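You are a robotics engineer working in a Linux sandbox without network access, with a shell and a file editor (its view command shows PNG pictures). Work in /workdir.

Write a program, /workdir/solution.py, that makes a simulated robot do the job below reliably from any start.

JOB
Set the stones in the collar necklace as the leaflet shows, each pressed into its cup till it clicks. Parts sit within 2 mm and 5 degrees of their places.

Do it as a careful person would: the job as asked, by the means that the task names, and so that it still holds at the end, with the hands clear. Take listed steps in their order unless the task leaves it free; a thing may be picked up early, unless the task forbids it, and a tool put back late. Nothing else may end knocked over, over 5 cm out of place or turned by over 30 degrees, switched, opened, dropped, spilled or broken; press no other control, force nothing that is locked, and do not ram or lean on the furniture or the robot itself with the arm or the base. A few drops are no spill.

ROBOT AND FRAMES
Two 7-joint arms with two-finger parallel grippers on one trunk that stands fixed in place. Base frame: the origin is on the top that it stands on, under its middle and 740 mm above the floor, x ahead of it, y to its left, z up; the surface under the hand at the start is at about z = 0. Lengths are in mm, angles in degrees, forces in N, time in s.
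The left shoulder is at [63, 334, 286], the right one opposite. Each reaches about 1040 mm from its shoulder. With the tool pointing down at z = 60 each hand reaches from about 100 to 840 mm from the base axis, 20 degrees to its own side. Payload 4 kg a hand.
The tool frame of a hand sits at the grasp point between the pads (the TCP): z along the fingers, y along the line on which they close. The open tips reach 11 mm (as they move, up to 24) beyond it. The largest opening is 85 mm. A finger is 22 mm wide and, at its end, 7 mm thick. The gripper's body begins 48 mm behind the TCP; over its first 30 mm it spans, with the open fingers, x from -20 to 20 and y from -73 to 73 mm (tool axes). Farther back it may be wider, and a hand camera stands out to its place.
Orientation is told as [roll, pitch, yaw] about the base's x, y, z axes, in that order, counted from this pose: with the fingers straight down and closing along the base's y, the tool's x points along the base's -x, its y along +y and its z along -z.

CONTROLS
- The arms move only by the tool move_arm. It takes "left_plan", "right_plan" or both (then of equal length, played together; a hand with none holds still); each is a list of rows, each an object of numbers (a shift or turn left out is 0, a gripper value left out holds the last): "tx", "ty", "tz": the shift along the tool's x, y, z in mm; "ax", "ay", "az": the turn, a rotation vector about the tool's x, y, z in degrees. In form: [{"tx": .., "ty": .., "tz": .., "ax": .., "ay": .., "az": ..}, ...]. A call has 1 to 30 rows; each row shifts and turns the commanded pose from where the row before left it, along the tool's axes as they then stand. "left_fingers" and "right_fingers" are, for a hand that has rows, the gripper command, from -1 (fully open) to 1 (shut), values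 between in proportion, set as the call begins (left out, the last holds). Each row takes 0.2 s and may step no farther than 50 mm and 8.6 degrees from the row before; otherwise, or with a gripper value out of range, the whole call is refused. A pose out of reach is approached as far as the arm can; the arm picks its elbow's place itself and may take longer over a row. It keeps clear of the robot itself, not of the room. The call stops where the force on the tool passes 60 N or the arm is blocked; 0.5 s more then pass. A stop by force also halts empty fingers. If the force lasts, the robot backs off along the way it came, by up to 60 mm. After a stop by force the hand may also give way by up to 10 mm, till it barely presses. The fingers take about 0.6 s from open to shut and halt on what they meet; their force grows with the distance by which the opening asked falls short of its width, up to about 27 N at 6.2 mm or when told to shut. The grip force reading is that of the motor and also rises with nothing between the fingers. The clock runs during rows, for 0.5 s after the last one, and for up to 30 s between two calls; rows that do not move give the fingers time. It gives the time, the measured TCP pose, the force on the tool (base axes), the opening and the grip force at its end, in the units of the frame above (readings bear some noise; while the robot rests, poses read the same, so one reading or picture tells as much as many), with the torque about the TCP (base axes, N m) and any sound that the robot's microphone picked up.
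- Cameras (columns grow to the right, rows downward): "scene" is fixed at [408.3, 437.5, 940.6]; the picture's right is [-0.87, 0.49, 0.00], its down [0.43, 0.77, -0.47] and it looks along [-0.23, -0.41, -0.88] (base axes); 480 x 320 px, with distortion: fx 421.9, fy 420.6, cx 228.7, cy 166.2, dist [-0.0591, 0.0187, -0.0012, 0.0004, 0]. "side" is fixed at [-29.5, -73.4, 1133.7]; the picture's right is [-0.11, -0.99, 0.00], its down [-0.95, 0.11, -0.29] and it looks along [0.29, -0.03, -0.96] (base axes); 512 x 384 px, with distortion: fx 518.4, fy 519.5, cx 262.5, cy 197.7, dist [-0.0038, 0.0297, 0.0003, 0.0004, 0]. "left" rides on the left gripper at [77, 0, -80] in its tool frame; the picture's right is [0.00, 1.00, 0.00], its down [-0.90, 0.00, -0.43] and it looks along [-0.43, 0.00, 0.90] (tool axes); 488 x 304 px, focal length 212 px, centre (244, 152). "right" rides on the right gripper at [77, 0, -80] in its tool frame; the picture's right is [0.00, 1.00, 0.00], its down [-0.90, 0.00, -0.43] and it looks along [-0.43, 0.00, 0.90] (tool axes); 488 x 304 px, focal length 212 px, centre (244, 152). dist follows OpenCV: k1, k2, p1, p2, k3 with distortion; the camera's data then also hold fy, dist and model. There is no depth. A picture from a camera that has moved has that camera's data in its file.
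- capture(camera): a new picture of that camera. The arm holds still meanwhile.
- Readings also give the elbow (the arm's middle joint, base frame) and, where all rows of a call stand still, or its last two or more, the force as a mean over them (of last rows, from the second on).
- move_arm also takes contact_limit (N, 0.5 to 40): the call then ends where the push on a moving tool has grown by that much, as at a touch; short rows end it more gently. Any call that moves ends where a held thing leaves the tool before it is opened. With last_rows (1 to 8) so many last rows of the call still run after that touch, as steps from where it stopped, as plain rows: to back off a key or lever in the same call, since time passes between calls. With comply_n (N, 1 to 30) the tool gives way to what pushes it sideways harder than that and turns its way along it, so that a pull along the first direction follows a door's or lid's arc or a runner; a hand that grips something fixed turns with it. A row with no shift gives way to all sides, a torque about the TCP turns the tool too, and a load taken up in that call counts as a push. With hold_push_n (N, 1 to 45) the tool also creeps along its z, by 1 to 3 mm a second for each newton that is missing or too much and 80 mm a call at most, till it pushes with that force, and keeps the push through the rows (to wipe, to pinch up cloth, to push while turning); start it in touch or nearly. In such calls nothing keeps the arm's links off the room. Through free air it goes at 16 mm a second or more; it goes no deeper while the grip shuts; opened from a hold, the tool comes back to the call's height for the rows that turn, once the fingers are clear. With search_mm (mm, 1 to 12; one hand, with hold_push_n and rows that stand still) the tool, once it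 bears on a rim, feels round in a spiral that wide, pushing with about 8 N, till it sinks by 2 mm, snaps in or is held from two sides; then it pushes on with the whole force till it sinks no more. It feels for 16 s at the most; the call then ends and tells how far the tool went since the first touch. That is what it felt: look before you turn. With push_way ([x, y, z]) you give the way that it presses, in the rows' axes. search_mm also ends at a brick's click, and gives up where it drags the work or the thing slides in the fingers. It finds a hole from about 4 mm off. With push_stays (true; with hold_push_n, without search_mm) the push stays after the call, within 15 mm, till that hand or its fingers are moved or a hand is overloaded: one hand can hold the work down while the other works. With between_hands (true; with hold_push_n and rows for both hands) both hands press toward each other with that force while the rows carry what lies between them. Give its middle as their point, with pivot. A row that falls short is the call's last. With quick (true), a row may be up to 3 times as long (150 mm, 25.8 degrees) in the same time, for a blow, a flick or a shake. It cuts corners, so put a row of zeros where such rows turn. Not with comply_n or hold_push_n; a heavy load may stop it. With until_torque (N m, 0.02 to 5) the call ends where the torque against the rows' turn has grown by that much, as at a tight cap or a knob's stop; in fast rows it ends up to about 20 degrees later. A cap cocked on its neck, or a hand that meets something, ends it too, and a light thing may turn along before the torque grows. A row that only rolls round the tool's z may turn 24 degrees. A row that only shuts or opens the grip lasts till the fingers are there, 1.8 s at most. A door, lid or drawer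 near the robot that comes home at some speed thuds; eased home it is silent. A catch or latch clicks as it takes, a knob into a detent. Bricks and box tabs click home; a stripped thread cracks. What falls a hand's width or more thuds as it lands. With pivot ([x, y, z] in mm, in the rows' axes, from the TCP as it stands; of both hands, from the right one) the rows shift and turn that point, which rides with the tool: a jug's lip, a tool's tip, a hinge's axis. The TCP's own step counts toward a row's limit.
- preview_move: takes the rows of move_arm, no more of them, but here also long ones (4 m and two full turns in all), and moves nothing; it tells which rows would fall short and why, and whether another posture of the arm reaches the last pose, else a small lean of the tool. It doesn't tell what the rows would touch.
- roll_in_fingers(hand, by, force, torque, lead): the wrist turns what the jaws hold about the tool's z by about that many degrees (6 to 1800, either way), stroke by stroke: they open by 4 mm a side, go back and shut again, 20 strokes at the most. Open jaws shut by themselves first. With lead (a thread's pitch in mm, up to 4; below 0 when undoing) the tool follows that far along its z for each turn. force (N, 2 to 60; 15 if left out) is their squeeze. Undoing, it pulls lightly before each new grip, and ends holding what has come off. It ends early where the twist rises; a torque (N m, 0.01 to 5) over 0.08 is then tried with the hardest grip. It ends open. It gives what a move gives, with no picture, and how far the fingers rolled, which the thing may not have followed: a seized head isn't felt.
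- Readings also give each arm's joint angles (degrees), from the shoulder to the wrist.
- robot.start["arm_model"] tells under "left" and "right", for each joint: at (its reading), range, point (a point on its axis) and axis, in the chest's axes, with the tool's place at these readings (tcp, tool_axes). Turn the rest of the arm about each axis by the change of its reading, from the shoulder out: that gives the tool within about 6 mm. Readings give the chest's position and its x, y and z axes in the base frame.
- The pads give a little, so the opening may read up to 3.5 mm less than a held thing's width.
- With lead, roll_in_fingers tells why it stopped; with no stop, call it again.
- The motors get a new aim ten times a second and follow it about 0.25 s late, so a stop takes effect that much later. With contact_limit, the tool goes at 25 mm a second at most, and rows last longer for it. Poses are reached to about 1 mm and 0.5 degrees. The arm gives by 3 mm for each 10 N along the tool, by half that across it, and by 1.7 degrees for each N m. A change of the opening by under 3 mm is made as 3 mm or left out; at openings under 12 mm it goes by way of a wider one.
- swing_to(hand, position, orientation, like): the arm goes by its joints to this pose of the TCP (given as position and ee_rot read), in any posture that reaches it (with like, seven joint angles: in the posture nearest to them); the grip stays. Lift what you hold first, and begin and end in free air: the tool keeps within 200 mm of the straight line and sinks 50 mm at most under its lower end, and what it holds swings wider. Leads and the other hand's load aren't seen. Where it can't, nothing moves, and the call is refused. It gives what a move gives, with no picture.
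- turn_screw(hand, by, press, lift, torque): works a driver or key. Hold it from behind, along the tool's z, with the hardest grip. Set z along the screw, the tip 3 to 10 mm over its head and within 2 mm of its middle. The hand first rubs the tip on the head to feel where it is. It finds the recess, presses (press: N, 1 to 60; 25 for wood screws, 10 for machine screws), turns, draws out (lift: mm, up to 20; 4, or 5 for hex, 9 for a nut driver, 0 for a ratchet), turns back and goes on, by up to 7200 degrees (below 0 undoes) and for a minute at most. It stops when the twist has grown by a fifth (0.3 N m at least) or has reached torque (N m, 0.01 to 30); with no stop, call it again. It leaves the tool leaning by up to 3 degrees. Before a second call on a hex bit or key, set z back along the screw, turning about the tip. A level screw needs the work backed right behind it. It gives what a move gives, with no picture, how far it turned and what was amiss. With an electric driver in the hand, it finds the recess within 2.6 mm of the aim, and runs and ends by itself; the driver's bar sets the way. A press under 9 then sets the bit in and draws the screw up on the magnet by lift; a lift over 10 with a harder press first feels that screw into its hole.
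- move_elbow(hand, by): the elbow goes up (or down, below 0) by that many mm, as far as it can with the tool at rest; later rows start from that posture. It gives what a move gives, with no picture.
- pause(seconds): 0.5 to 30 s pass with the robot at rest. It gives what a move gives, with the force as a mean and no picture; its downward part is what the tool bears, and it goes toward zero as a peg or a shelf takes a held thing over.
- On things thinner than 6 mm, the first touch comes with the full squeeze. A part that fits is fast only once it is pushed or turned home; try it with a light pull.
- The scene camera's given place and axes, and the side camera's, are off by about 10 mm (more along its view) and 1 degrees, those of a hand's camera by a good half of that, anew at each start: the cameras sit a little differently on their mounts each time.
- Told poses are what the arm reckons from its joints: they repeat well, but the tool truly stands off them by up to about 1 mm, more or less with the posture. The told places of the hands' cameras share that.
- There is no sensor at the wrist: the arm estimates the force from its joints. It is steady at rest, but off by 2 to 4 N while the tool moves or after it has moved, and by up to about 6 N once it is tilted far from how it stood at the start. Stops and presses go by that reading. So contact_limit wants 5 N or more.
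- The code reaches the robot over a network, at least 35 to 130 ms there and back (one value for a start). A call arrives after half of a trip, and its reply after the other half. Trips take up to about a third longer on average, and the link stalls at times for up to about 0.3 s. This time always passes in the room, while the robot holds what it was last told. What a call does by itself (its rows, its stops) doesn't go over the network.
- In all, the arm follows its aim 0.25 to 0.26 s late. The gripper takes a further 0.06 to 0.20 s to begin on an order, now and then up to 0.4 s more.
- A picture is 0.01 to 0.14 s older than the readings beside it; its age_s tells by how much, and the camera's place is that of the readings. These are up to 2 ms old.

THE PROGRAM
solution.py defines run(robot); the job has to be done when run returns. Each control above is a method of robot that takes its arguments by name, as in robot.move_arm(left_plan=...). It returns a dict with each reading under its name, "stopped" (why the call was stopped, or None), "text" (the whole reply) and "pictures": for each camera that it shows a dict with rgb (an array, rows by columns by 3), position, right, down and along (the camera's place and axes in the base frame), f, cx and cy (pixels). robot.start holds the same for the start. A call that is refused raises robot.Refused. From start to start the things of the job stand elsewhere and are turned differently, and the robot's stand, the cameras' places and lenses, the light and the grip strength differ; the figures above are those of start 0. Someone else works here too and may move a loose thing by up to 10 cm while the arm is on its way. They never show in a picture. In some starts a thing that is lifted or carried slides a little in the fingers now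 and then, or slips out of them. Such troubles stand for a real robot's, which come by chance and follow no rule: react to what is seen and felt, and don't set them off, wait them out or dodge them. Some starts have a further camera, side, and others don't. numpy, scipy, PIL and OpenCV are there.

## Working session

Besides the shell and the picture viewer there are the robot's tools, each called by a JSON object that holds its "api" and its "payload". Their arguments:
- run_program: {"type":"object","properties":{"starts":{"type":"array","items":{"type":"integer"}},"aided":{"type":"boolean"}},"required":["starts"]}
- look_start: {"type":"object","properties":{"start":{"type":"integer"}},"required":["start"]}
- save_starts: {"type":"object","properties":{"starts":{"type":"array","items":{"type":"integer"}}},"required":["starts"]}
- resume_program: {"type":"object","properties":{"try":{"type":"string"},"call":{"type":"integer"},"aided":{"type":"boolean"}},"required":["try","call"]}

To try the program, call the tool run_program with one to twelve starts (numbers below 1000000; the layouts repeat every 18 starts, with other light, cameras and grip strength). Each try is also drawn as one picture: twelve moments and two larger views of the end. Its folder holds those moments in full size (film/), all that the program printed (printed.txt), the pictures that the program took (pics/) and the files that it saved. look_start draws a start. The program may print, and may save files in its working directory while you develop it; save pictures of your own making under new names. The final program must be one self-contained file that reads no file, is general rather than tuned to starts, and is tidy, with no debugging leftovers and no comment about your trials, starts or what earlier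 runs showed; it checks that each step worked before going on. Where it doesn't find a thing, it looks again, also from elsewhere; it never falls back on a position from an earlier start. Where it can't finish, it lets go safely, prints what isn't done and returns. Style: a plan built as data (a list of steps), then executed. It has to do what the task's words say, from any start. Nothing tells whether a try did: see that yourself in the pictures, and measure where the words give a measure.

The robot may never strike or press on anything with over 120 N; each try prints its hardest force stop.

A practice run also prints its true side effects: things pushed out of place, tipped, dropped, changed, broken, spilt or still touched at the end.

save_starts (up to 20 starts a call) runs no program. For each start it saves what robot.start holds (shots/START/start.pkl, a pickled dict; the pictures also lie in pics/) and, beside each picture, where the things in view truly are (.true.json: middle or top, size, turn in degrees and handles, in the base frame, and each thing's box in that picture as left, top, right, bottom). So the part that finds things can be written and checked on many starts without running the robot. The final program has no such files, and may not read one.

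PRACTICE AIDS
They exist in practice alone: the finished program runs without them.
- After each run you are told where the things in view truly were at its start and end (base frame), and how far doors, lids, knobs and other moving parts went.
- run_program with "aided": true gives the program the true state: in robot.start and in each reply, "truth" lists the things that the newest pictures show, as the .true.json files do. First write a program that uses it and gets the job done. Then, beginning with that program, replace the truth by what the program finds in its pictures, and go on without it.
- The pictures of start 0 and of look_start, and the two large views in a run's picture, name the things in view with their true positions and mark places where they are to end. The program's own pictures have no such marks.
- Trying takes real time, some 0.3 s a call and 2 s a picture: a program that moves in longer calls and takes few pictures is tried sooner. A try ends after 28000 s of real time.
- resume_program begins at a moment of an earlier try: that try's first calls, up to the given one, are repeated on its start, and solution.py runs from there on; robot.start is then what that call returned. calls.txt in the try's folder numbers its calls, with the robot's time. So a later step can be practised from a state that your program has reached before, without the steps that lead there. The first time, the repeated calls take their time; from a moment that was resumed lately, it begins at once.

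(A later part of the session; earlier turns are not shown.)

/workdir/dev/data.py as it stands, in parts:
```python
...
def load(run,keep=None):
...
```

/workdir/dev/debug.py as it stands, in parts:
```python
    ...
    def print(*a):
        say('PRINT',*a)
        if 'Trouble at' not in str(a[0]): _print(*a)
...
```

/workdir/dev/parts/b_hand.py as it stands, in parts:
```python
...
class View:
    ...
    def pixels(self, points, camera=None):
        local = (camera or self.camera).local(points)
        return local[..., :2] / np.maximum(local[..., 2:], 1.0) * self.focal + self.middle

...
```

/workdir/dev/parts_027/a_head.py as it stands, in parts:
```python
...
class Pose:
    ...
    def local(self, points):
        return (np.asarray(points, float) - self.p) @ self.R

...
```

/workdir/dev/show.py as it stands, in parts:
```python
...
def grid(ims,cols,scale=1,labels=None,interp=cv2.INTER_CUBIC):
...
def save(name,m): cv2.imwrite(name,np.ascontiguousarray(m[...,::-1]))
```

```bash
cd /workdir; cat dev/parts/e_plan.py; cat dev/debug.py dev/drop.py dev/data.py
```

```text
# ------------------------------------------------------------------------------------------------
# Planning grips and ways
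# ------------------------------------------------------------------------------------------------

# The hand behind its fingers as balls (x, y, z, radius) in the tool frame; the last is the camera.
HAND_BALLS = np.array([(0, 30, -58, 21), (0, -30, -58, 21), (0, 0, -62, 22), (0, 0, -95, 38),
                       (0, 0, -130, 42), (0, 0, -180, 44), (0, 0, -245, 44), (0, 0, -310, 46),
                       (77, 0, -90, 24)], float)
BALL_MARGIN = 14.0
TRAVEL_Z, LOOK_Z, HOVER = 88.0, 66.0, 35.0
OPEN_MIDDLE = np.array([310.0, 0.0, 135.0])
PICK_SLACK, PUT_SLACK = 8.0, 5.0        # how much wider than the stone the fingers open
BAND_MIDDLE = (CHAMFER + BAND_TOP) / 2
TIP_CLEARANCE = {"set": 2.3, "turn": 0.3, "shift": 0.9, "rescue": 0.9}     # over the stone's lowest point
SPARE_PLACES = [(u, v, MAT_Z) for u in (-20, 30, 80, 130) for v in (-285, -230, -175, 175, 230, 285)]


@functools.lru_cache(maxsize=None)
def hand_probes(opening):
    """Points of the fingers and of their closing way, and the hand's balls: (x, y, z, radius)."""
    tip, inner = tip_reach(opening), opening / 2
    finger = np.vstack([
        box_corners((-11, -4, 4, 11), (inner, inner + PAD_THICKNESS), (tip, tip - 10, tip - 22)),
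        box_corners((-11, 11), (inner - PICK_SLACK / 2, inner + PAD_THICKNESS / 2), (tip,)),
        box_corners((-8, 0, 8), (inner + 14,), (tip - 6, tip - 18, tip - 30)),
        box_corners((-15, 15), (inner + 1, inner + 12, inner + 24), (tip - 40,))])
    return np.vstack([with_z(finger, 0), with_z(finger * [1, -1, 1], 0), HAND_BALLS])


class Room:
    """What the hand has to keep clear of, as upright prisms."""

    def __init__(self, board, stones, wanted=None):
        self.board, posts = board, []
        for box, top in ((MAT_BOX, MAT_Z), (PAD_BOX, PAD_Z)):
            posts += [(x, y, 2.5, top) for x, y, _ in board.frame(box_corners(box[:2], box[2:], (0,)))]
        for cup in board.cups:
            x, y, _ = board.necklace(cup.place)
            posts.append((x, y, RADII[cup.kind] + RIM_WIDTH + 0.2, RIM_Z))
            if cup.filled:
                posts.append((x, y, RADII[cup.kind], HOME_Z + STONE_HEIGHT))
        for stone in stones:
            if stone is not wanted:
                x, y, z = stone.middle
                flat = stone.pose is not None and stone.pose.tilt < 5
                radius = RADII[stone.kind or "teardrop"]
                posts.append((x, y, radius + 0.5, z + 7) if flat else (x, y, radius + 2, z + 11))
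            elif stone.on_pad:
                wires = board.necklace(with_z(board.wires, RIM_Z))
                posts += [(x, y, 2.5, z) for x, y, z in wires[np.linalg.norm(wires - stone.middle, axis=1) < 40]]
        self.posts = np.vstack([COLUMNS, posts])

    def gap(self, poses, opening):
        """The least sideways gap between the hand in these poses and what it doesn't pass over."""
        probes = hand_probes(round(opening))
        points = np.vstack([pose(probes[:, :3]) for pose in poses])
        radius = np.tile(probes[:, 3], len(poses))
        bottom = points[:, 2] - radius - np.where(radius > 0, 4.0, 0.2)
        local = self.board.frame.local(points)
        to_leaflet = local[:, 0] - MAT_BOX[0] + 10 + 0.3 * points[:, 2]
        sides = np.column_stack([
            np.linalg.norm(points[:, None, :2] - self.posts[:, :2], axis=2) - self.posts[:, 2],
            outside_box(local, MAT_BOX), outside_box(local, PAD_BOX), to_leaflet, np.full(len(points), -50.0)])
        tops = np.r_[self.posts[:, 3], MAT_Z, PAD_Z, 280.0, TABLE_Z]
        return float((np.where(bottom[:, None] < tops, sides, 200.0).min(axis=1)
                      - radius - BALL_MARGIN * (radius > 0)).min())

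    def awkwardness(self, hand, pose, opening):
        """A cost of working at a pose and of hovering over it; infinite where that can't be done."""
        poses = [pose, pose.shifted(HOVER * UP)]
        strain = max(hand.strain(each) for each in poses)
        gap = self.gap(poses, opening) if strain < 0.95 else 0.0
        return 2 * strain ** 2 + 0.25 * max(0.0, 6 - gap) if gap > 1 else np.inf

    def way(self, hand, start, end, opening):
        """The poses of a way from start to end that passes over the stones, or None."""
        def raised(pose):
            return pose.at_height(max(pose.p[2], TRAVEL_Z))

        def drawn_out(pose):
            offset = OPEN_MIDDLE - pose.p
            return pose.shifted(offset * 120 / max(120, np.linalg.norm(offset))).at_height(OPEN_MIDDLE[2])

        def drawn_level(pose):
            return drawn_out(pose).at_height(pose.p[2])

        def righted(pose):
            return tool_pose(pose.p, yaw_and_lean(pose.R)[0])

        choices = [(raised,), (raised, righted), (raised, drawn_level), (raised, drawn_level, righted),
                   (raised, drawn_out), (raised, drawn_out, righted), (raised, drawn_out, drawn_out, righted)]
        if np.linalg.norm(end.p - start.p) < 40:
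            choices.insert(0, ())
        allowed = min(0.5, self.gap([start], opening)), max(1.0, hand.strain(start))
        for stages in choices:
            out, back = ([*itertools.accumulate(stages, lambda pose, stage: stage(pose), initial=pose)]
                         for pose in (start, end))
            way = hand.route(*out[1:], *back[::-1], start=start)
            if self.gap(way, opening) >= allowed[0] and max(map(hand.strain, way)) <= allowed[1]:
                return way
        return None


@dataclass
class Transfer:
    """How a hand takes a stone and where it lets go of it."""
    cost: float
    hand: Hand
    width: float
    held: Pose          # the stone in the tool's frame
    pick: Pose
    cup: Cup            # None if it goes to a spare place
    put: Pose = None


def grip_lines(stone):
    """The level lines along which fingers can close on the band: (point, direction, width)."""
    outline, pose = OUTLINES[stone.kind], stone.pose
    normals = edge_normals(outline)
    if 12 < pose.tilt < 168:
        normals = np.outer((1, -1), unit(np.cross(UP, pose.R[:, 2])) @ pose.R[:, :2])
    for normal in normals:
        across, along = outline @ normal, outline @ [-normal[1], normal[0]]
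        faces = [along[across > across.max() - 0.3], along[across < across.min() + 0.3]]
        low, high = max(face.min() for face in faces), min(face.max() for face in faces)
        if len(normals) == 2 or (high > low - 0.5 and min(map(len, faces)) > 1):
            point = normal * (across.max() + across.min()) / 2 + np.array([-normal[1], normal[0]]) * (low + high) / 2
            yield with_z(point, BAND_MIDDLE), with_z(normal, 0), float(np.ptp(across))


def any_lines(stone):
    """Level lines through the stone in all directions, for where it can't be taken by two faces."""
    point = np.array([0.0, 0.0, BAND_MIDDLE])
    for direction in with_z(DIRECTIONS, 0) @ stone.pose.R:
        across = (SHAPES[stone.kind].corners - point) @ direction
        yield point + direction * (across.max() + across.min()) / 2, direction, float(np.ptp(across))


def pitch_pairs(stone, aim):
    """The pitches of the tool at taking and at letting go, with a cost for each pair."""
    tilt = stone.pose.tilt
    if aim != "turn":
        pitches = {"set": range(-30, 31, 10), "shift": range(-30, 51, 10), "rescue": (-20, 0, 20)}[aim]
        return [(pitch, pitch, (pitch / 25) ** 2) for pitch in pitches]
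    turns = [(tilt - 90, 0.0)] if tilt > 130 else [(tilt - left, left / 25) for left in (0, 15, 28) if left < tilt]
    pairs = [(low, low + by, cost + (low / 35) ** 2 + ((low + by) / 70) ** 2)
             for by, cost in turns for low in range(-35, 1, 5) if low + by <= 72]
    return pairs + [(high, low, cost) for low, high, cost in pairs]


def grips(stone, aim):
    """Ways to hold the stone, as (cost, width, stone in the tool's frame, pitch at letting go)."""
    shape, pose = SHAPES[stone.kind], stone.pose
    lines = list(any_lines(stone) if aim == "rescue" else grip_lines(stone))
    narrowest = min(width for _, _, width in lines)
    patch = box_corners((-1.5, 0, 1.5), (0,), np.linspace(-2.7, 2.7, 10))
    floors = [pose(shape.corners)[:, 2].min() + 0.9]
    if aim == "rescue" and stone.on_pad and floors[0] < RIM_Z:
        floors.append(RIM_Z + 0.4)
    for (point, direction, width), (first, last, cost) in itertools.product(lines, pitch_pairs(stone, aim)):
        closing = unit((pose.R @ direction) * [1, 1, 0])
        turned = turn(closing * (last - first)) @ pose.R
        if aim == "turn" and angle_between(turned[:, 2], UP) > pose.tilt - abs(last - first) + 2:
            continue
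        height = ((point - shape.corners) @ turned[2]).max()
        rotation = tool_pose(point, bearing(closing) - 90, first).R.T @ pose.R
        touching = patch @ np.array([np.cross(direction, UP), direction, UP]) @ rotation.T
        if aim == "turn":       # a stone that is left on its side should lie low
            cost += 0.5 * (height - 7) * (pose.tilt > 130)
        else:
            cost += 0.4 * (width - narrowest)
        for floor, offset in itertools.product(floors, (0, 2, -2, 3.5, -3.5, 5, -5, 7.5, -7.5)):
            rooms = pose(point)[2] - floor, height - TIP_CLEARANCE[aim]
            depth = min(5.0, *((room - PAD_HALF_WIDTH * abs(np.sin(pitch)) - offset * np.sin(pitch)) / np.cos(pitch)
                               for room, pitch in zip(rooms, np.radians([first, last]))))
            covered = np.mean((touching[:, 2] < depth) & (abs(touching[:, 0] + offset) < PAD_HALF_WIDTH))
            if covered >= (0.15 if aim == "rescue" else 0.5):
                held = Pose(np.array([offset, 0, tip_reach(width) - depth]) - rotation @ point, rotation)
                yield cost + 5 * (1 - covered) + 0.06 * abs(offset), width, held, last


def puts(transfer, kind, pitch, room):
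    """The tool's poses at which it could let go: over the cup, or over a spare place on the mat."""
    if transfer.cup is not None:
        for spin in range(0, 360, SYMMETRY[kind]):
            seated = Pose(with_z(transfer.cup.place[:2], SEATED_Z), about_z(spin))
            yield room.board.necklace @ seated @ transfer.held.inverse()
        return
    for place in room.board.frame(SPARE_PLACES):
        if (np.linalg.norm(room.posts[:, :2] - place[:2], axis=1) - room.posts[:, 2]).min() > 28:
            for yaw in range(0, 360, 30):
                rotation = tool_pose(place, yaw, pitch).R @ transfer.held.R
                yield standing_on(SHAPES[kind], rotation, place, MAT_Z) @ transfer.held.inverse()


def pressing_pose(point, put):
    """The upright tool with its shut fingertips on a seated stone, turned as it let go of it."""
    return tool_pose(with_z(point[:2], SEATED_Z + STONE_HEIGHT + tip_reach(0)), yaw_and_lean(put.R)[0])


def detour(hand, start, end):
    change = hand.polar(end) - hand.polar(start)
    return abs(change[3]) / 250 + np.linalg.norm(end.p - start.p) / 600


def sequel_cost(transfer, put, room):
    """How awkward the next step is: pressing, turning a stone off its side, or a grip the other way round."""
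    hand, stone = transfer.hand, put @ transfer.held
    if transfer.cup is not None:
        return 0.0 if hand.strain(pressing_pose(put.p, put)) < 0.85 else np.inf
    yaw, pitch = (bearing(stone.R[:, 2]), -20) if 45 < stone.tilt < 135 else (yaw_and_lean(put.R)[0], 0)
    return min(room.awkwardness(hand, tool_pose(with_z(stone.p[:2], MAT_Z + 32), yaw + 180, pitch), 25), 4.0)


def completed(transfer, kind, pitch, room):
    """The transfer with its best place of letting go; at an infinite cost if there is none."""
    hand, options = transfer.hand, [(np.inf, None)]
    for put in puts(transfer, kind, pitch, room):
        cost = room.awkwardness(hand, put, transfer.width + PUT_SLACK)
        if np.isfinite(cost):
            options.append((cost + detour(hand, transfer.pick, put) + sequel_cost(transfer, put, room), put))
    cost, put = min(options, key=lambda option: option[0])
    return replace(transfer, cost=transfer.cost + cost, put=put)


def plan_transfers(stone, aim, cup, hands, room):
    """Transfers that set, turn, shift or rescue a stone, the best first."""
    holds, transfers = list(grips(stone, aim)), []
    for hand in hands:
        picks = []
        for cost, width, held, pitch in holds:
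            pick = stone.pose @ held.inverse()
            cost += room.awkwardness(hand, pick, width + PICK_SLACK)
            if np.isfinite(cost):
                cost += 1.5 if hand.parked else detour(hand, hand.goal, pick) + 0.5 * (not hovers(hand, pick))
                picks.append((Transfer(cost, hand, width, held, pick, cup), pitch))
        taken = []
        for transfer, pitch in sorted(picks, key=lambda pick: pick[0].cost):
            apart = [abs(turn_vector(other.pick.R.T @ transfer.pick.R)).max() for other in taken]
            if len(taken) < 10 and min(apart, default=90) > 4:
                transfer = completed(transfer, stone.kind, pitch, room)
                if np.isfinite(transfer.cost):
                    taken.append(transfer)
        transfers += taken
    return sorted(transfers, key=lambda transfer: transfer.cost)


def hovers(hand, pick):
    """Whether the hand stands about over this pose."""
    return (np.linalg.norm(hand.goal.p - pick.p - HOVER * UP) < 7
            and np.linalg.norm(turn_vector(hand.goal.R.T @ pick.R)) < 17)


def viewpoints(hand, point, distance, room, unlike=None):
    """Tool poses from which the camera sees a point from about that far, the best first."""
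    options = []
    for twist, pitch, ahead in itertools.product(range(30, 331, 20), (0, 15, -15, 28, -28), (0, 9, 20, 30)):
        pose = tool_pose(point, bearing(point - hand.shoulder) + twist, pitch)
        sight = pose.R @ turn([0, -ahead, 0]) @ UP
        pose = pose.shifted(-distance * sight - pose.R @ CAMERA_IN_TOOL)
        slant = angle_between(sight, -UP)
        if slant < 46 and np.hypot(*(pose.p - hand.shoulder)[:2]) > 200:
            farther = max(0.0, (pose.p[2] - LOOK_Z) / sight[2])
            pose = pose.shifted(-farther * sight)
            cost = room.awkwardness(hand, pose, 60) + (pitch / 30) ** 2 + (slant / 30) ** 2
            cost += farther / 25 + 0.3 * (ahead == 0)
            cost += 0 if hand.parked else detour(hand, hand.goal, pose)
            cost += 3 * (unlike is not None and angle_between(sight, point - unlike.camera.p) < 25)
            options.append((cost, pose))
    return [pose for cost, pose in sorted(options, key=lambda option: option[0]) if np.isfinite(cost)]




import pickle, time
JOB=[None]; LOG=[]; LAST=[None]; TRUTH=[[]]; NCALL=[0]; VIEWS=[]; T0=time.time()
def fmt(x):
    if isinstance(x,np.ndarray): return '['+' '.join(f'{v:.1f}' if abs(v)>=10 else f'{v:.2f}' for v in x.ravel())+']'
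    if isinstance(x,(float,np.floating)): return f'{x:.2f}'
    if isinstance(x,(tuple,list)): return '('+' '.join(fmt(v) for v in x)+')'
    return str(x)
DBGF=[None]; TIMES={}
def say(*a):
    if DBGF[0] is None: DBGF[0]=open('dbg.txt','w') if 'data' not in __import__('sys').modules else __import__('sys').stdout
    _print(f'#{NCALL[0]}',*[fmt(x) for x in a],flush=True,file=DBGF[0])
import builtins; _print=builtins.print
if 'data' not in __import__('sys').modules:
    def print(*a):
        say('PRINT',*a)
        if 'Trouble at' not in str(a[0]): _print(*a)
def truth_near(p):
    T=[t for t in TRUTH[0] if 'stone' in t['name']]
    if not T: return ''
    t=min(T,key=lambda t:np.linalg.norm(t['centre']-p)); return f"T:{t['name'][:4]} {t['centre']} y{t['yaw']} t{t['tilt']}"
def truth_in_hand(view):
    T=[t for t in TRUTH[0] if 'stone' in t['name']]
    if not T: return ''
    t=min(T,key=lambda t:np.linalg.norm(t['centre']-view.tool([0,0,20]))); return view.tool.local(t['centre']),t['tilt']
class Logged:
    def __init__(s,r): s.r=r; s.start=r.start; s.Refused=r.Refused
    def __getattr__(s,n):
        def f(**k):
            t=time.time(); rep=getattr(s.r,n)(**k); NCALL[0]+=1; LAST[0]=rep; TIMES.setdefault(n+'_search'*('search_mm' in k),[]).append(time.time()-t)
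            if rep.get('truth') is not None and n=='capture': TRUTH[0]=rep['truth']
            if rep.get('stopped') and 'as much as' not in rep['stopped']: say('   STOP',rep['stopped'][:90],rep['left_wrist_force'],rep['right_wrist_force'],rep['left_joint angles'],rep['right_joint angles'])
            if rep.get('heard') and 'snap' not in str(rep['heard']): say('   HEARD',rep['heard'])
            return rep
        return f
_look=Hand.look
def look(h):
    rep=h.robot.capture(camera=h.side); v=View(h,rep['pictures'][h.side])
    pic=dict(rep['pictures'][h.side]); pic['rgb']=cv2.imencode('.png',pic['rgb'])[1]
    VIEWS.append(dict(tag=NCALL[0],side=h.side,pic=pic,told=(h.told.p,h.told.R),opening=h.opening,truth=rep.get('truth'),joints=h.joints))
    if JOB[0] and JOB[0].board: b=JOB[0].board; VIEWS[-1].update(necklace=(b.necklace.p,b.necklace.R),filled=[c.filled for c in b.cups])
    return v
Hand.look=look
def dump(job):
    say('real time',time.time()-T0,'cpu',time.process_time(),[(k,len(v),round(sum(v))) for k,v in TIMES.items()])
    pickle.dump(dict(log=VIEWS,err=LOG,hands={h.side:(h.mount,h.bias,job.board.frame.p,job.board.frame.R,h.white) for h in job.hands if job.board is not None}),open('log.pkl','wb'))
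def EXPERIMENT(job,put): return put

_run=run
def run(robot):
    try: _run(robot)
    finally: dump(JOB[0])


# stress test: let go of carried stones on purpose
import random
RNG=random.Random(); DROPS=[0]
_travel=Job.travel
def travel(self,end,opening=None,then=(),wanted=None):
    hand=self.hand
    if self.carried is not None and not self.troubled and DROPS[0]<14 and self.troubles<3 and RNG.random()<0.5:
        way=self.room(wanted).way(hand,hand.goal,end,hand.opening)
        if way is not None and len(way)>3 and hand.can_follow(way):
            k=RNG.randrange(1,len(way)); DROPS[0]+=1
            hand.move(*way[:k],step=GENTLE_STEP); at=hand.pose.p
            try: hand.move(*way[k:k+2],opening=hand.opening+3.5,pushing=True)
            finally: say('DROP',self.carried[0].kind,at,k,len(way))
            hand.grip(0)
            raise Trouble('dropped on purpose')
    return _travel(self,end,opening,then,wanted)
Job.travel=travel
_run2=run
def run(robot):
    RNG.seed(int(abs(robot.start['right_position'][0]*10))+int(robot.start['pictures']['left']['rgb'].sum())); _run2(robot)
import pickle,glob,sys,numpy as np,cv2,re
sys.path.insert(0,'/workdir/dev')
from show import *
np.set_printoptions(suppress=True,linewidth=200,precision=2)
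for f in sorted(glob.glob('/workdir/dev/parts/[a-z]_*.py')): exec(compile(open(f).read(),f,'exec'))
exec(open('/workdir/dev/debug.py').read())
class FakeHand:
    def __init__(s,mount,bias): s.mount,s.bias=mount,bias
def cups_at(run):
    L=[(int(l.split()[0][1:])) for l in open(f'/workdir/runs/{run}/dbg.txt') if ' CUP ' in l]
    return lambda tag:sum(t<tag for t in L)-1
def new_cups(n=0): return [Cup(st,k,np.array([u,v,RIM_Z]),i<n) for i,(st,k,u,v) in enumerate(LEAFLET)]
def load(run,keep=None):
    d=pickle.load(open(f'/workdir/runs/{run}/log.pkl','rb')); out=[]; which=cups_at(run)
    for e in d['log']:
        if e['side'] not in d['hands'] or (keep and not keep(e)): continue
        m,b,bp,bR,*w=d['hands'][e['side']]
        if e['pic']['rgb'].ndim<3: e['pic']['rgb']=cv2.imdecode(e['pic']['rgb'],1)
        h=FakeHand(m,b); h.white=w[0] if w else None; h.told=Pose(*e['told']); h.opening=e['opening']
        v=View(h,e['pic']); v.tag=e['tag']; v.truth=e['truth']; v.run=run; v.side=e['side']; v.e=e; out.append(v)
        v.board=Board(Pose(bp,bR),new_cups(max(0,which(v.tag))))
        if e.get('necklace'):
            v.board.necklace=Pose(*e['necklace'])
            for c,fl in zip(v.board.cups,e['filled']): c.filled=fl
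    return out
```

```bash
cd /workdir/runs; for s in 111 114; do echo "=== $s"; f=029_start$s/dbg.txt; n=$(grep -n DROP $f | tail -1 | cut -d: -f1); sed -n "$n,\$p" $f | cut -c1-200 | grep -v searched | head -48; done
```

```text
=== 111
#484 DROP oval [322.6 -134.4 88.2] 10 13
#485 PRINT Trouble at "step 4, set oval": dropped on purpose.
#490   stray None [321.2 -139.5 28.0] T:oval [326.0, -137.0, 31.0] y72.0 t126
#493   fit None 1 None T:oval [326.0, -137.0, 31.0] y72.0 t126
#496   fit None 2 None T:oval [326.0, -137.0, 31.0] y72.0 t126
#496   fit None 1 None T:oval [326.0, -137.0, 31.0] y72.0 t126
#499   fit None 2 None T:oval [326.0, -137.0, 31.0] y72.0 t126
#499   fit None 1 None T:oval [326.0, -137.0, 31.0] y72.0 t126
#502   fit None 2 None T:oval [326.0, -137.0, 31.0] y72.0 t126
#502   fit None 1 None T:oval [326.0, -137.0, 31.0] y72.0 t126
#505   fit oval 1 (oval [287.5 -429.4 15.2] 0.00 139.83 0.06) T:oval [287.0, -429.0, 16.0] y-131.0 t0
#505   plan set ((r 4.90 -10 174) (r 5.60 -10 153) (r 6.30 -20 174) (r 6.30 0 153) (l 6.40 20 203) (r 6.60 -20 153)) 13
#505 switch to right
#513   fit oval 2 (oval [287.5 -428.4 15.2] 0.00 140.04 0.08) T:oval [287.0, -429.0, 16.0] y-131.0 t0
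#513   plan set ((r 3.50 -10 174) (r 4.70 -10 153) (r 4.80 -20 174) (r 5.50 0 153) (r 5.80 -20 153) (r 6.00 -10 233)) 15
#517   took [0.06 -0.95 0.33] gap 14.80 14.76 held [8.13 0.00 27.2] pitch -10.00 -10.00 (-40.10 33.10 -20.20 133.70 21.60 26.80 -27.90)
#520   hover cup [0.62 -1.37 0.00] true ([7.35 -0.33 21.5] 1) [6.64 0.00 21.7]
#521   above [0.36 -0.30 6.70]
#522   seat (0 0 0) [0.82 0.53 -0.10] [-2.90 -0.10 9.70]
#527   top [-0.02 0.24 -0.00] [-1.60 -1.90 12.4] 0.00
#528    press [-0.80 -0.74 -6.15] [-0.17 -0.34 -0.20] [-0.80 -0.60 16.5] False
#529    press [-1.76 -1.54 -9.70] [-0.37 -0.24 -1.20] [-1.50 1.90 23.2] True
#530 CUP oval
#533   stray None [322.1 -139.2 28.0] T:oval [326.0, -137.0, 31.0] y73.0 t126
#536   fit None 1 None T:oval [326.0, -137.0, 31.0] y73.0 t126
#539   fit None 2 None T:oval [326.0, -137.0, 31.0] y73.0 t126
#539   fit None 1 None T:oval [326.0, -137.0, 31.0] y73.0 t126
#542   fit None 2 None T:oval [326.0, -137.0, 31.0] y73.0 t126
#542   fit None 1 None T:oval [326.0, -137.0, 31.0] y73.0 t126
#545   fit None 2 None T:oval [326.0, -137.0, 31.0] y73.0 t126
#545   fit None 1 None T:oval [326.0, -137.0, 31.0] y73.0 t126
#569 switch to left
#586    no way [436.0 -85.0 130.2 56.0 0.02 15.0 0.00] [636.6 -102.6 130.1 237.7 0.00 15.0 -0.00]
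#586    no way [436.0 -85.0 130.2 56.0 0.02 15.0 0.00] [684.1 -99.8 126.0 254.9 0.00 28.0 -0.00]
#586    no way [436.0 -85.0 130.2 56.0 0.02 15.0 0.00] [641.1 -102.0 116.0 237.1 0.00 28.0 0.00]
#586    no way [436.0 -85.0 130.2 56.0 0.02 15.0 0.00] [691.9 -97.6 137.0 72.6 -0.00 -15.0 -0.00]
#586    no way [436.0 -85.0 130.2 56.0 0.02 15.0 0.00] [588.9 -101.5 101.9 216.6 0.00 28.0 0.00]
#589 switch to right
#596    no way [637.5 78.0 136.4 235.3 -0.03 15.0 0.00] [616.5 103.0 130.1 122.0 -0.00 15.0 0.00]
#596    no way [637.5 78.0 136.4 235.3 -0.03 15.0 0.00] [594.9 100.1 116.0 145.0 0.00 28.0 -0.00]
#596    no way [637.5 78.0 136.4 235.3 -0.03 15.0 0.00] [671.6 97.8 137.0 287.3 -0.00 -15.0 -0.00]
#596    no way [637.5 78.0 136.4 235.3 -0.03 15.0 0.00] [588.2 100.5 130.1 144.5 0.00 15.0 -0.00]
#596    no way [637.5 78.0 136.4 235.3 -0.03 15.0 0.00] [568.7 101.9 101.9 143.1 0.00 28.0 -0.00]
#596 PRINT Trouble at "step 4, set oval": no loose oval stone was found.
#610    no way [643.7 57.4 152.1 211.9 -0.02 0.02 0.00] [616.5 103.0 130.1 122.0 -0.00 15.0 0.00]
#610    no way [643.7 57.4 152.1 211.9 -0.02 0.02 0.00] [594.9 100.1 116.0 145.0 0.00 28.0 -0.00]
#610    no way [643.7 57.4 152.1 211.9 -0.02 0.02 0.00] [654.3 103.6 116.0 101.4 -0.00 28.0 0.00]
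#610    no way [643.7 57.4 152.1 211.9 -0.02 0.02 0.00] [588.2 100.5 130.1 144.5 0.00 15.0 -0.00]
=== 114
#493 DROP round [348.4 -124.3 87.4] 6 8
#494 PRINT Trouble at "step 3, set round": dropped on purpose.
#501   stray round [342.7 -131.6 28.0] T:roun [343.0, -132.0, 31.0] y157.0 t22
#504   fit round 1 (round [342.4 -131.5 27.2] 0.00 9.99 0.13) T:roun [343.0, -132.0, 31.0] y157.0 t22
#507   fit round 2 (round [342.8 -133.2 27.2] 0.00 8.60 0.11) T:roun [343.0, -132.0, 31.0] y157.0 t22
#507   plan set () 0
#507   plan shift () 0
#507   plan rescue () 0
#507 PRINT Trouble at "step 3, set round": there is no way to take the round stone.
#512   fit round 1 (round [342.5 -132.3 27.2] 0.00 7.15 0.15) T:roun [343.0, -132.0, 31.0] y157.0 t22
#515   fit round 2 (round [341.9 -131.3 27.2] 0.00 6.19 0.17) T:roun [343.0, -132.0, 31.0] y157.0 t22
#515   plan set () 0
#515   plan shift () 0
#515   plan rescue () 0
#515 PRINT Trouble at "step 3, set round": there is no way to take the round stone.
#520   fit round 1 (round [342.2 -131.6 27.2] 0.00 8.50 0.14) T:roun [343.0, -132.0, 31.0] y157.0 t22
#523   fit round 2 (round [342.7 -132.8 27.2] 0.00 7.91 0.13) T:roun [343.0, -132.0, 31.0] y157.0 t22
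#523   plan rescue () 0
#523   plan shift () 0
#523   plan set () 0
#523 PRINT Trouble at "step 3, set round": there is no way to take the round stone.
#530   fit round 1 (round [342.6 -132.5 27.2] 0.00 8.42 0.09) T:roun [343.0, -132.0, 31.0] y157.0 t22
#533   fit round 2 (round [341.7 -131.2 27.2] 0.00 7.66 0.13) T:roun [343.0, -132.0, 31.0] y157.0 t22
#533   plan rescue () 0
#533   plan shift () 0
#533   plan set () 0
#533 PRINT Trouble at "step 3, set round": there is no way to take the round stone.
#535 switch to left
#542   fit round 1 (round [131.8 -285.1 8.69] 90.00 159.29 0.33) T:roun [132.0, -284.0, 9.0] y-21.0 t90
#545   fit round 2 (round [131.7 -285.3 8.69] 90.00 159.00 0.32) T:roun [132.0, -284.0, 9.0] y-21.0 t90
#545   plan turn ((l 5.60 -20 332) (l 5.60 42 152) (l 5.60 -25 332) (l 5.90 -35 332) (l 6.00 -30 332) (r 6.10 -35 213)) 8
#549   fit round 3 (round [130.9 -286.7 8.69] 90.00 159.06 0.28) T:roun [132.0, -284.0, 9.0] y-21.0 t90
#549   plan turn ((l 4.00 -20 332) (l 4.10 -25 332) (l 4.30 -35 332) (l 4.40 -30 332) (l 5.10 -15 332) (l 6.20 42 152)) 7
#552    made up [-0.56 -0.82 2.87] [0.84 0.58 -1.13]
#553    made up [0.84 0.58 -1.13] [-0.06 -0.52 0.37]
#555   took [-0.24 0.02 0.03] gap 17.20 17.39 held [-8.43 0.00 23.1] pitch -20.00 42.00 (101.20 55.20 41.00 92.00 -70.60 45.50 -94.40)
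#559   put [-0.31 0.98 -1.02] [-1.20 2.10 4.60] (30.50 67.70 -32.80 69.20 -17.60 38.60 91.10)
#564   fit round 1 (round [373.9 -288.3 15.2] 0.00 -13.65 0.05) T:roun [373.0, -289.0, 16.0] y107.0 t0
#564   plan set ((l 3.00 0 184) (l 3.00 0 154) (l 3.00 0 124) (l 3.10 0 214) (l 3.20 0 94) (l 3.40 0 244)) 20
#567   fit round 2 (round [373.5 -287.9 15.2] 0.00 -12.55 0.06) T:roun [373.0, -289.0, 16.0] y107.0 t0
#567   plan set ((l 2.20 0 186) (l 2.80 0 216) (l 2.90 0 156) (l 3.10 0 246) (l 3.10 0 126) (l 3.20 10 186)) 20
#570    made up [-0.12 -0.47 1.38] [0.18 -0.37 -0.12]
#572   took [0.02 -0.83 1.02] gap 16.80 17.39 held [0.00 -0.00 26.6] pitch 0.00 0.00 (65.50 68.80 8.80 38.10 -8.60 73.50 -2.30)
#575   hover cup [1.16 -0.72 0.00] true ([-0.25 -0.60 22.1] 0) [-0.71 -0.00 21.6]
#577    made up [-0.13 -0.37 1.20] [-0.13 0.53 -1.10]
#578    made up [-0.13 0.53 -1.10] [-0.03 -0.57 0.20]
#578   above [0.38 -0.43 5.80]
#579   seat (0 0 0) [-0.12 0.21 0.00] [-1.20 1.90 7.80]
```

```bash
cd /workdir/runs; for s in 120 121; do echo "=== $s"; f=029_start$s/dbg.txt; n=$(grep -n DROP $f | tail -1 | cut -d: -f1); sed -n "$n,\$p" $f | cut -c1-200 | grep -v searched | head -40; done
```

```text
=== 120
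#900 DROP oval [280.3 -245.4 89.5] 8 10
#901 PRINT Trouble at "step 4, set oval": dropped on purpose.
#909   fit oval 1 (oval [280.0 -260.4 17.4] 90.00 171.39 0.23) T:oval [280.0, -259.0, 17.0] y172.0 t90
#912   fit oval 2 (oval [279.8 -259.8 17.4] 90.00 171.47 0.19) T:oval [280.0, -259.0, 17.0] y172.0 t90
#912   plan turn ((r 5.70 -20 242) (r 5.80 -10 242) (r 5.90 -15 241) (l 6.00 -20 331) (r 6.10 -25 242) (l 6.30 37 151)) 17
#913    preview (row 28, 29, 30 (row 28: joint 1 at its end (1 is at the shoulder); short by 30.0 mm and 4.0 degrees; another posture of the arm reaches the last pose))
#914    preview (row 21, 22, 23, 24, 25, 26, 27, 28, 29, 30 (row 21: joint 1 at its end (1 is at the shoulder); short by 21.0 mm and 8.0 degrees; another posture of the arm reaches the last pose))
#915    preview (row 21, 22, 23, 24, 25, 26, 27, 28, 29, 30 (row 21: joint 1 at its end (1 is at the shoulder); short by 4.0 mm and 1.0 degrees; another posture of the arm reaches the last pose))
#916    preview (row 27, 28, 29, 30 (row 27: joint 1 at its end (1 is at the shoulder); short by 33.0 mm and 5.0 degrees; another posture of the arm reaches the last pose))
#919   fit oval 3 (oval [279.0 -261.1 17.4] 90.00 171.39 0.18) T:oval [280.0, -259.0, 17.0] y172.0 t90
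#919   plan turn ((r 5.10 -20 242) (r 5.10 -15 241) (r 5.50 -25 242) (r 5.70 -10 242) (r 6.00 -30 242) (r 6.00 -35 242)) 17
#920    preview (row 16, 17, 18 (row 16: joint 1 at its end (1 is at the shoulder); short by 30.0 mm and 4.0 degrees; another posture of the arm reaches the last pose))
#921    preview (row 16, 17, 18, 19, 20, 21, 22, 23, 24, 25, 26, 27, 28, 29, 30 (row 16: joint 1 at its end (1 is at the shoulder); short by 3.0 mm and 1.0 degrees; another posture of the arm reaches 
#922    preview (row 15, 16 (row 15: joint 1 at its end (1 is at the shoulder); short by 29.0 mm and 4.0 degrees; another posture of the arm reaches the last pose))
#923    preview (row 18, 19, 20, 21, 22, 23, 24, 25, 26, 27, 28, 29, 30 (row 18: joint 1 at its end (1 is at the shoulder); short by 41.0 mm and 15.0 degrees; another posture of the arm reaches the la
#927   took [-0.16 -0.37 0.87] gap 22.00 21.64 held [-3.16 -0.00 25.7] pitch -30.00 32.00 (175.30 -75.30 101.70 129.20 66.40 95.00 -38.50)
#930   put [0.06 -0.45 0.12] [-1.40 0.70 2.20] (175.10 -90.70 89.10 98.60 75.30 62.60 29.90)
#933    preview (row 2, 3, 4, 5, 6, 7 (row 2: joint 1 at its end (1 is at the shoulder); short by 6.0 mm and 5.0 degrees; another posture of the arm reaches the last pose))
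#934    preview (row 2, 3, 4, 5, 6, 7, 8 (row 2: joint 1 at its end (1 is at the shoulder); short by 6.0 mm and 6.0 degrees; another posture of the arm reaches the last pose))
#935    preview (row 2, 3, 4, 5, 6, 7, 8, 9, 10 (row 2: joint 1 at its end (1 is at the shoulder); short by 5.0 mm and 6.0 degrees; another posture of the arm reaches the last pose))
#936    preview (row 2, 3, 4, 5, 6, 7 (row 2: joint 1 at its end (1 is at the shoulder); short by 5.0 mm and 4.0 degrees; another posture of the arm reaches the last pose))
#937    preview (row 1, 2, 3, 4, 5 (row 1: joint 1 at its end (1 is at the shoulder); short by 3.0 mm and 6.0 degrees; another posture of the arm reaches the last pose))
#937 switch to left
#938    preview (row 6 (row 6: joint 1 at its end (1 is at the shoulder); short by 29.0 mm and 5.0 degrees; another posture of the arm reaches the last pose))
#946   fit oval 1 (oval [372.5 108.9 15.2] 0.00 24.36 0.04) T:oval [373.0, 109.0, 16.0] y-66.0 t0
#946   plan set ((l 4.50 10 70) (l 4.60 0 250) (l 4.90 0 70) (l 4.90 -20 70) (l 5.10 -10 70) (l 5.10 0 50)) 20
#949   fit oval 2 (oval [372.4 109.1 15.2] 0.00 -155.69 0.05) T:oval [373.0, 109.0, 16.0] y-66.0 t0
#949   plan set ((l 3.50 0 70) (l 3.80 10 70) (l 4.70 0 250) (l 4.70 -20 70) (l 4.90 -10 69) (l 4.90 0 49)) 20
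#953   took [0.34 0.92 0.36] gap 14.80 14.76 held [-3.50 -0.00 26.7] pitch 0.00 0.00 (28.90 35.90 -8.90 118.30 11.70 26.60 98.40)
#956   hover cup [0.30 -0.02 0.00] true ([-2.86 0.12 21.2] 1) [-2.70 -0.00 21.0]
#957   above [0.16 0.99 6.30]
#958   seat (0 0 0) [0.70 0.07 0.00] [0.00 1.90 5.00]
#963   top [-0.24 -1.12 0.00] [-1.10 2.60 6.60] 0.00
#964    press [0.60 1.60 -10.0] [0.54 -0.85 -0.40] [-0.70 2.10 14.9] False
#965    press [0.56 4.26 -17.4] [0.24 -0.65 -1.40] [-2.00 2.80 24.0] True
#966 CUP oval
#969   fit oval 1 (oval [272.1 -135.5 27.2] 0.00 -5.33 0.11) T:oval [272.0, -135.0, 32.0] y87.0 t18
#972   fit oval 2 (oval [271.7 -135.5 30.0] 17.74 171.25 0.18) T:oval [272.0, -135.0, 32.0] y87.0 t18
#972   plan rescue () 0
#972   plan shift () 0
=== 121
#611 DROP round [334.5 -79.2 87.3] 6 7
#612 PRINT Trouble at "step 3, set round": dropped on purpose.
#617   stray None [337.1 -51.7 28.0] T:roun [339.0, -51.0, 30.0] y-11.0 t147
#620   fit None 1 None T:roun [339.0, -51.0, 30.0] y-11.0 t147
#623   fit None 2 None T:roun [339.0, -51.0, 30.0] y-11.0 t147
#623   fit None 1 None T:roun [339.0, -51.0, 30.0] y-11.0 t147
#626   fit None 2 None T:roun [339.0, -51.0, 30.0] y-11.0 t147
#626   fit None 1 None T:roun [339.0, -51.0, 30.0] y-11.0 t147
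#629   fit None 2 None T:roun [339.0, -51.0, 30.0] y-11.0 t147
#629   fit None 1 None T:roun [339.0, -51.0, 30.0] y-11.0 t147
#632   stray None [335.7 -50.1 28.0] T:roun [339.0, -51.0, 30.0] y-11.0 t147
#635   fit None 1 (teardrop [340.0 -47.2 29.9] 116.39 -120.98 0.12) T:roun [339.0, -51.0, 30.0] y-11.0 t147
#638   fit None 2 None T:roun [339.0, -51.0, 30.0] y-11.0 t147
#638   fit None 1 None T:roun [339.0, -51.0, 30.0] y-11.0 t147
#641   fit None 2 None T:roun [339.0, -51.0, 30.0] y-11.0 t147
#641   fit None 1 None T:roun [339.0, -51.0, 30.0] y-11.0 t147
#644   fit None 2 None T:roun [339.0, -51.0, 30.0] y-11.0 t147
#644   fit None 1 None T:roun [339.0, -51.0, 30.0] y-11.0 t147
#647   stray None [336.9 -50.4 28.0] T:roun [339.0, -51.0, 30.0] y-11.0 t147
#650   fit None 1 None T:roun [339.0, -51.0, 30.0] y-11.0 t147
#653   fit None 2 None T:roun [339.0, -51.0, 30.0] y-11.0 t147
#653   fit None 1 (round [335.9 -48.6 28.8] 180.00 30.60 0.05) T:roun [339.0, -51.0, 30.0] y-11.0 t147
#656   fit None 2 None T:roun [339.0, -51.0, 30.0] y-11.0 t147
#656   fit None 1 None T:roun [339.0, -51.0, 30.0] y-11.0 t147
#659   fit None 2 None T:roun [339.0, -51.0, 30.0] y-11.0 t147
#659   fit None 1 (round [335.9 -48.8 28.8] 180.00 -119.58 0.05) T:roun [339.0, -51.0, 30.0] y-11.0 t147
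#692    no way [727.6 -78.6 136.4 146.9 -0.02 15.0 -0.00] [568.8 -100.8 130.1 215.6 0.00 15.0 0.00]
#692    no way [727.6 -78.6 136.4 146.9 -0.02 15.0 -0.00] [633.4 -104.8 130.1 259.6 0.00 15.0 0.00]
#692    no way [727.6 -78.6 136.4 146.9 -0.02 15.0 -0.00] [601.6 -102.8 116.0 237.6 0.00 28.0 -0.00]
#692    no way [727.6 -78.6 136.4 146.9 -0.02 15.0 -0.00] [652.1 -98.0 137.0 72.8 0.00 -15.0 0.00]
#692    no way [727.6 -78.6 136.4 146.9 -0.02 15.0 -0.00] [663.8 -98.1 137.0 92.9 -0.00 -15.0 0.00]
#692 switch to right
#709 PRINT Trouble at "step 3, set round": no loose round stone was found.
#716   stray None [335.7 -50.5 28.0] T:roun [339.0, -51.0, 30.0] y-11.0 t147
#719   fit None 1 None T:roun [339.0, -51.0, 30.0] y-11.0 t147
#722   fit None 2 None T:roun [339.0, -51.0, 30.0] y-11.0 t147
#722   fit None 1 None T:roun [339.0, -51.0, 30.0] y-11.0 t147
#725   fit None 2 None T:roun [339.0, -51.0, 30.0] y-11.0 t147
#725   fit None 1 None T:roun [339.0, -51.0, 30.0] y-11.0 t147
#728   fit None 2 None T:roun [339.0, -51.0, 30.0] y-11.0 t147
```

```bash
cd /workdir/dev; cat show.py; cat > t35.py <<'E'
from data import *
cases=[('029_start111',(493,496,499,502),(326,-137,31)),('029_start114',(504,507,512,515),(343,-132,31)),('029_start120',(969,972,977,980),(272,-135,32)),('029_start121',(620,623,626,635),(339,-51,30))]
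ims=[]
for run,tags,p in cases:
    vs=load(run,lambda e:tags[0]<=e['tag']<=tags[0]+16)[:4]
    for v in vs:
        c=v.pixels(np.array(p,float)).round().astype(int)
        im=cv2.copyMakeBorder(v.rgb,60,60,60,60,cv2.BORDER_CONSTANT)[c[1]+10:c[1]+110,c[0]+10:c[0]+110]
        ims.append(cv2.resize(im,(300,300),interpolation=cv2.INTER_CUBIC))
    print(run,v.board.necklace.local(np.array(p,float)),[c.filled for c in v.board.cups])
save('a.png',grid(ims,4))
E
python t35.py
```

```text
import sys,cv2,numpy as np
def grid(ims,cols,scale=1,labels=None,interp=cv2.INTER_CUBIC):
    ims=[cv2.resize(i,None,fx=scale,fy=scale,interpolation=interp) for i in ims]
    H=max(i.shape[0] for i in ims);W=max(i.shape[1] for i in ims)
    rows=(len(ims)+cols-1)//cols
    m=np.zeros((rows*H,cols*W,3),np.uint8)
    for k,i in enumerate(ims):
        i=i.copy()
        if labels: cv2.putText(i,str(labels[k]),(3,14),0,0.45,(255,255,0),1)
        m[k//cols*H:k//cols*H+i.shape[0],k%cols*W:k%cols*W+i.shape[1]]=i
    return m
def save(name,m): cv2.imwrite(name,np.ascontiguousarray(m[...,::-1]))
029_start111 [76.56 16.65 31.  ] [True, True, True, True, True, True, True, True, True, False, False, False, False, False, False]
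029_start114 [60.68 13.8  31.  ] [True, True, True, True, True, False, False, False, False, False, False, False, False, False, False]
029_start120 [80.03 16.06 32.  ] [True, True, True, True, True, True, True, True, True, True, False, False, False, False, False]
029_start121 [ 62.95 -66.82  30.  ] [True, True, True, True, True, True, False, False, False, False, False, False, False, False, False]
```

View /workdir/dev/a.png

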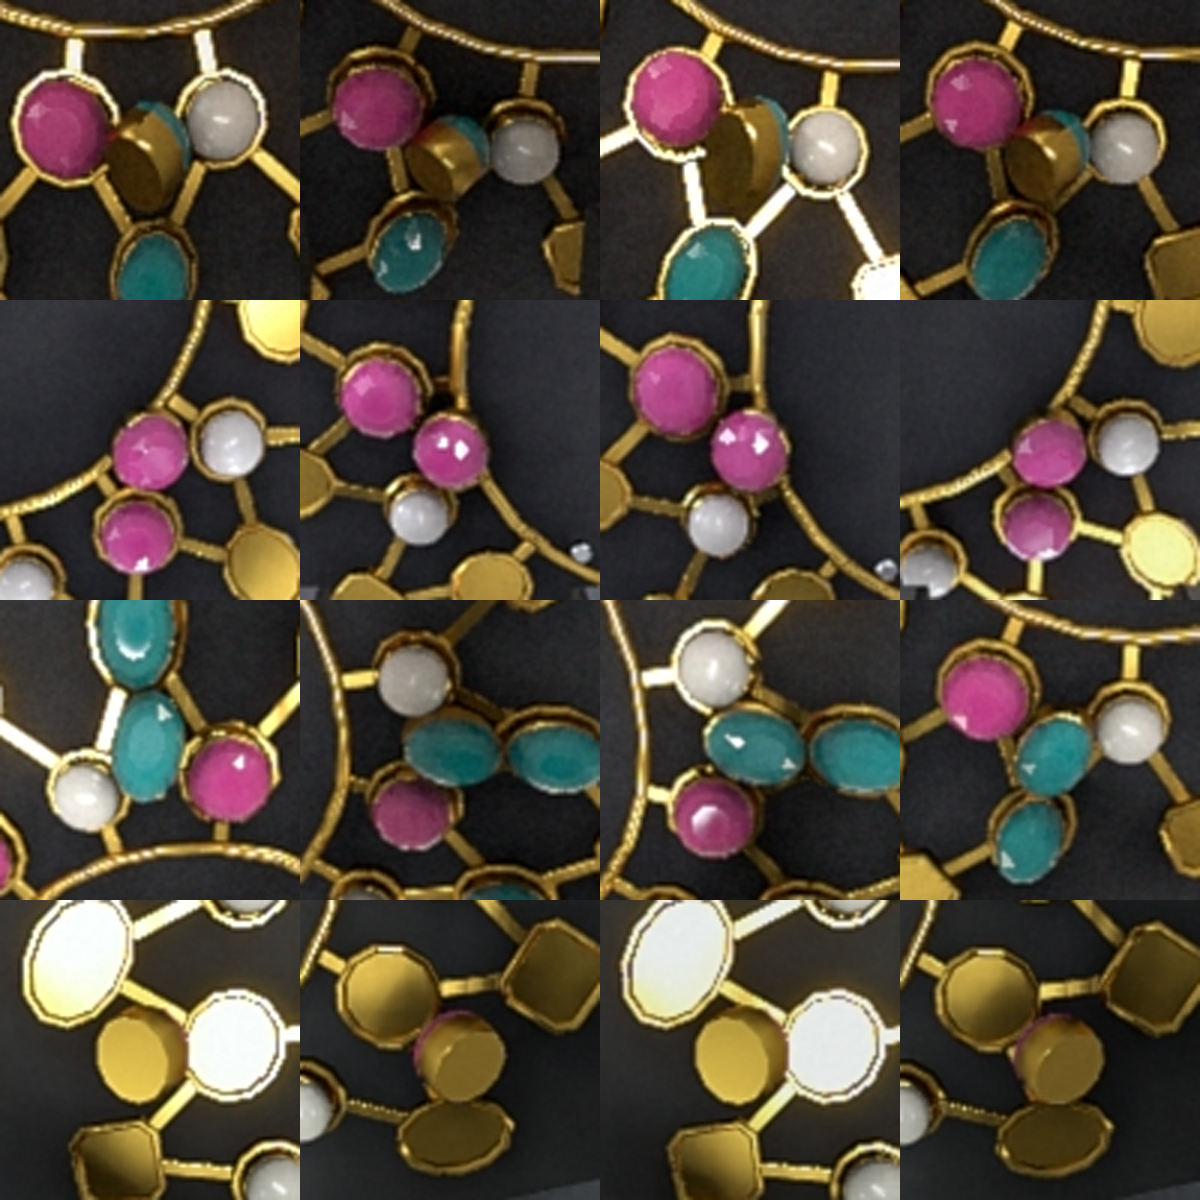

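```bash
cd /workdir/runs; f=029_start113/dbg.txt; n=$(grep -n "pop" $f | head -1 | cut -d: -f1); sed -n "$((n-14)),$((n+10))p" $f | cut -c1-220; grep -n -E "^ *(57[4-9]|580)" 029_start113/calls.txt | cut -c1-260; cat ../dev/t34.py; grep -h "plan rescue" 02[5-9]*/dbg.txt | wc -l
```

```text
#554   took [0.17 0.87 -0.83] gap 14.80 14.76 held [8.75 -0.00 27.6] pitch -20.00 -20.00 (-10.70 33.60 11.00 135.30 -13.10 32.40 10.20)
#557 DROP oval [271.0 -168.0 88.4] 9 12
#558 PRINT Trouble at "step 4, set oval": dropped on purpose.
#563   stray oval [287.4 -162.8 28.0] T:oval [286.0, -163.0, 31.0] y-116.0 t73
#566   fit oval 1 None T:oval [286.0, -163.0, 31.0] y-116.0 t73
#569   fit oval 2 (oval [288.3 -165.3 29.4] 90.00 -153.95 0.26) T:oval [286.0, -163.0, 31.0] y-116.0 t73
#569   plan turn () 0
#569   plan shift () 0
#569   plan rescue ((r 6.40 0 296) (r 6.80 0 116) (l 6.90 0 215) (l 8.00 0 35) (r 8.80 -20 294) (l 8.80 20 215)) 8
#572   fit oval 3 (oval [289.3 -164.7 29.4] 90.00 -154.97 0.27) T:oval [286.0, -163.0, 31.0] y-116.0 t73
#572   plan turn () 0
#572   plan shift () 0
#572   plan rescue ((r 5.50 0 296) (l 6.70 0 215) (r 6.70 0 116) (l 7.70 0 35) (r 8.20 -20 294) (l 8.50 20 215)) 8
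#576   took [0.60 -0.12 0.57] gap 17.60 21.38 held [4.51 -2.22 22.2] pitch 0.00 0.00 (6.50 32.60 -36.50 134.70 47.80 25.70 66.70)
#578    HEARD pop
#579   put [0.92 -0.10 -0.53] [1.70 0.40 -2.00] (31.90 49.40 -44.50 105.20 47.60 46.10 78.30)
#584 switch to left
#591   fit oval 1 (oval [184.2 -376.5 15.2] 0.00 -54.96 0.07) T:oval [183.0, -377.0, 16.0] y-145.0 t0
#591   plan set ((l 4.60 0 195) (l 5.00 0 216) (l 9.10 0 316)) 3
#592    preview (row 2, 3, 4, 5 (row 2: the arm would meet the robot's body; short by 4.0 mm and 2.0 degrees; another posture of the arm reaches the last pose))
#593    preview (row 3, 4, 5, 6, 7, 8 (row 3: the arm would meet the robot's body; short by 7.0 mm and 6.0 degrees; another posture of the arm reaches the last pose))
#596   fit oval 2 (oval [183.7 -377.2 15.2] 0.00 -55.65 0.06) T:oval [183.0, -377.0, 16.0] y-145.0 t0
#596   plan set ((l 5.00 0 194) (l 5.20 0 215) (l 8.00 0 315)) 3
#599   fit oval 3 (oval [184.1 -376.2 15.2] 0.00 -56.35 0.06) T:oval [183.0, -377.0, 16.0] y-145.0 t0
#599   plan set ((l 4.00 0 193) (l 4.80 0 214) (l 9.00 0 315)) 3
574:574 827.6 s move_arm
575:575 829.4 s move_arm
576:576 830.4 s move_arm
577:577 830.5 s preview_move
578:578 834.7 s move_arm
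579:579 836.5 s move_arm
580:580 837.5 s move_arm
from data import *
for d in sorted(glob.glob('/workdir/runs/02[01345]_start*')):
    L=open(d+'/dbg.txt').read().split('\n')
    for i,l in enumerate(L):
        if 'STOP' in l and 'held thing' in l:
            tag=int(l.split()[0][1:]); took=[x for x in L[:i] if ' took ' in x][-1]
            log=pickle.load(open(d+'/log.pkl','rb'))['log']
            before=[e for e in log if e['tag']<tag]; after=[e for e in log if e['tag']>tag][:4]
            known={}
            for e in before:
                for t in e['truth'] or []: known[t['name'],tuple(np.round(np.array(t['centre'])/6))]=np.array(t['centre'])
            new={(t['name'],tuple(t['centre']),t['tilt']) for e in after for t in e['truth'] or [] if 'stone' in t['name'] and not any(k[0]==t['name'] and np.linalg.norm(p-t['centre'])<4 for k,p in known.items())}
            print(d.split('/')[-1],tag,l[l.index('row'):][:20],'|',took[:110]); print('     last pose',before[-1]['told'][0].round(),before[-1]['tag'],'->',new)
92
```

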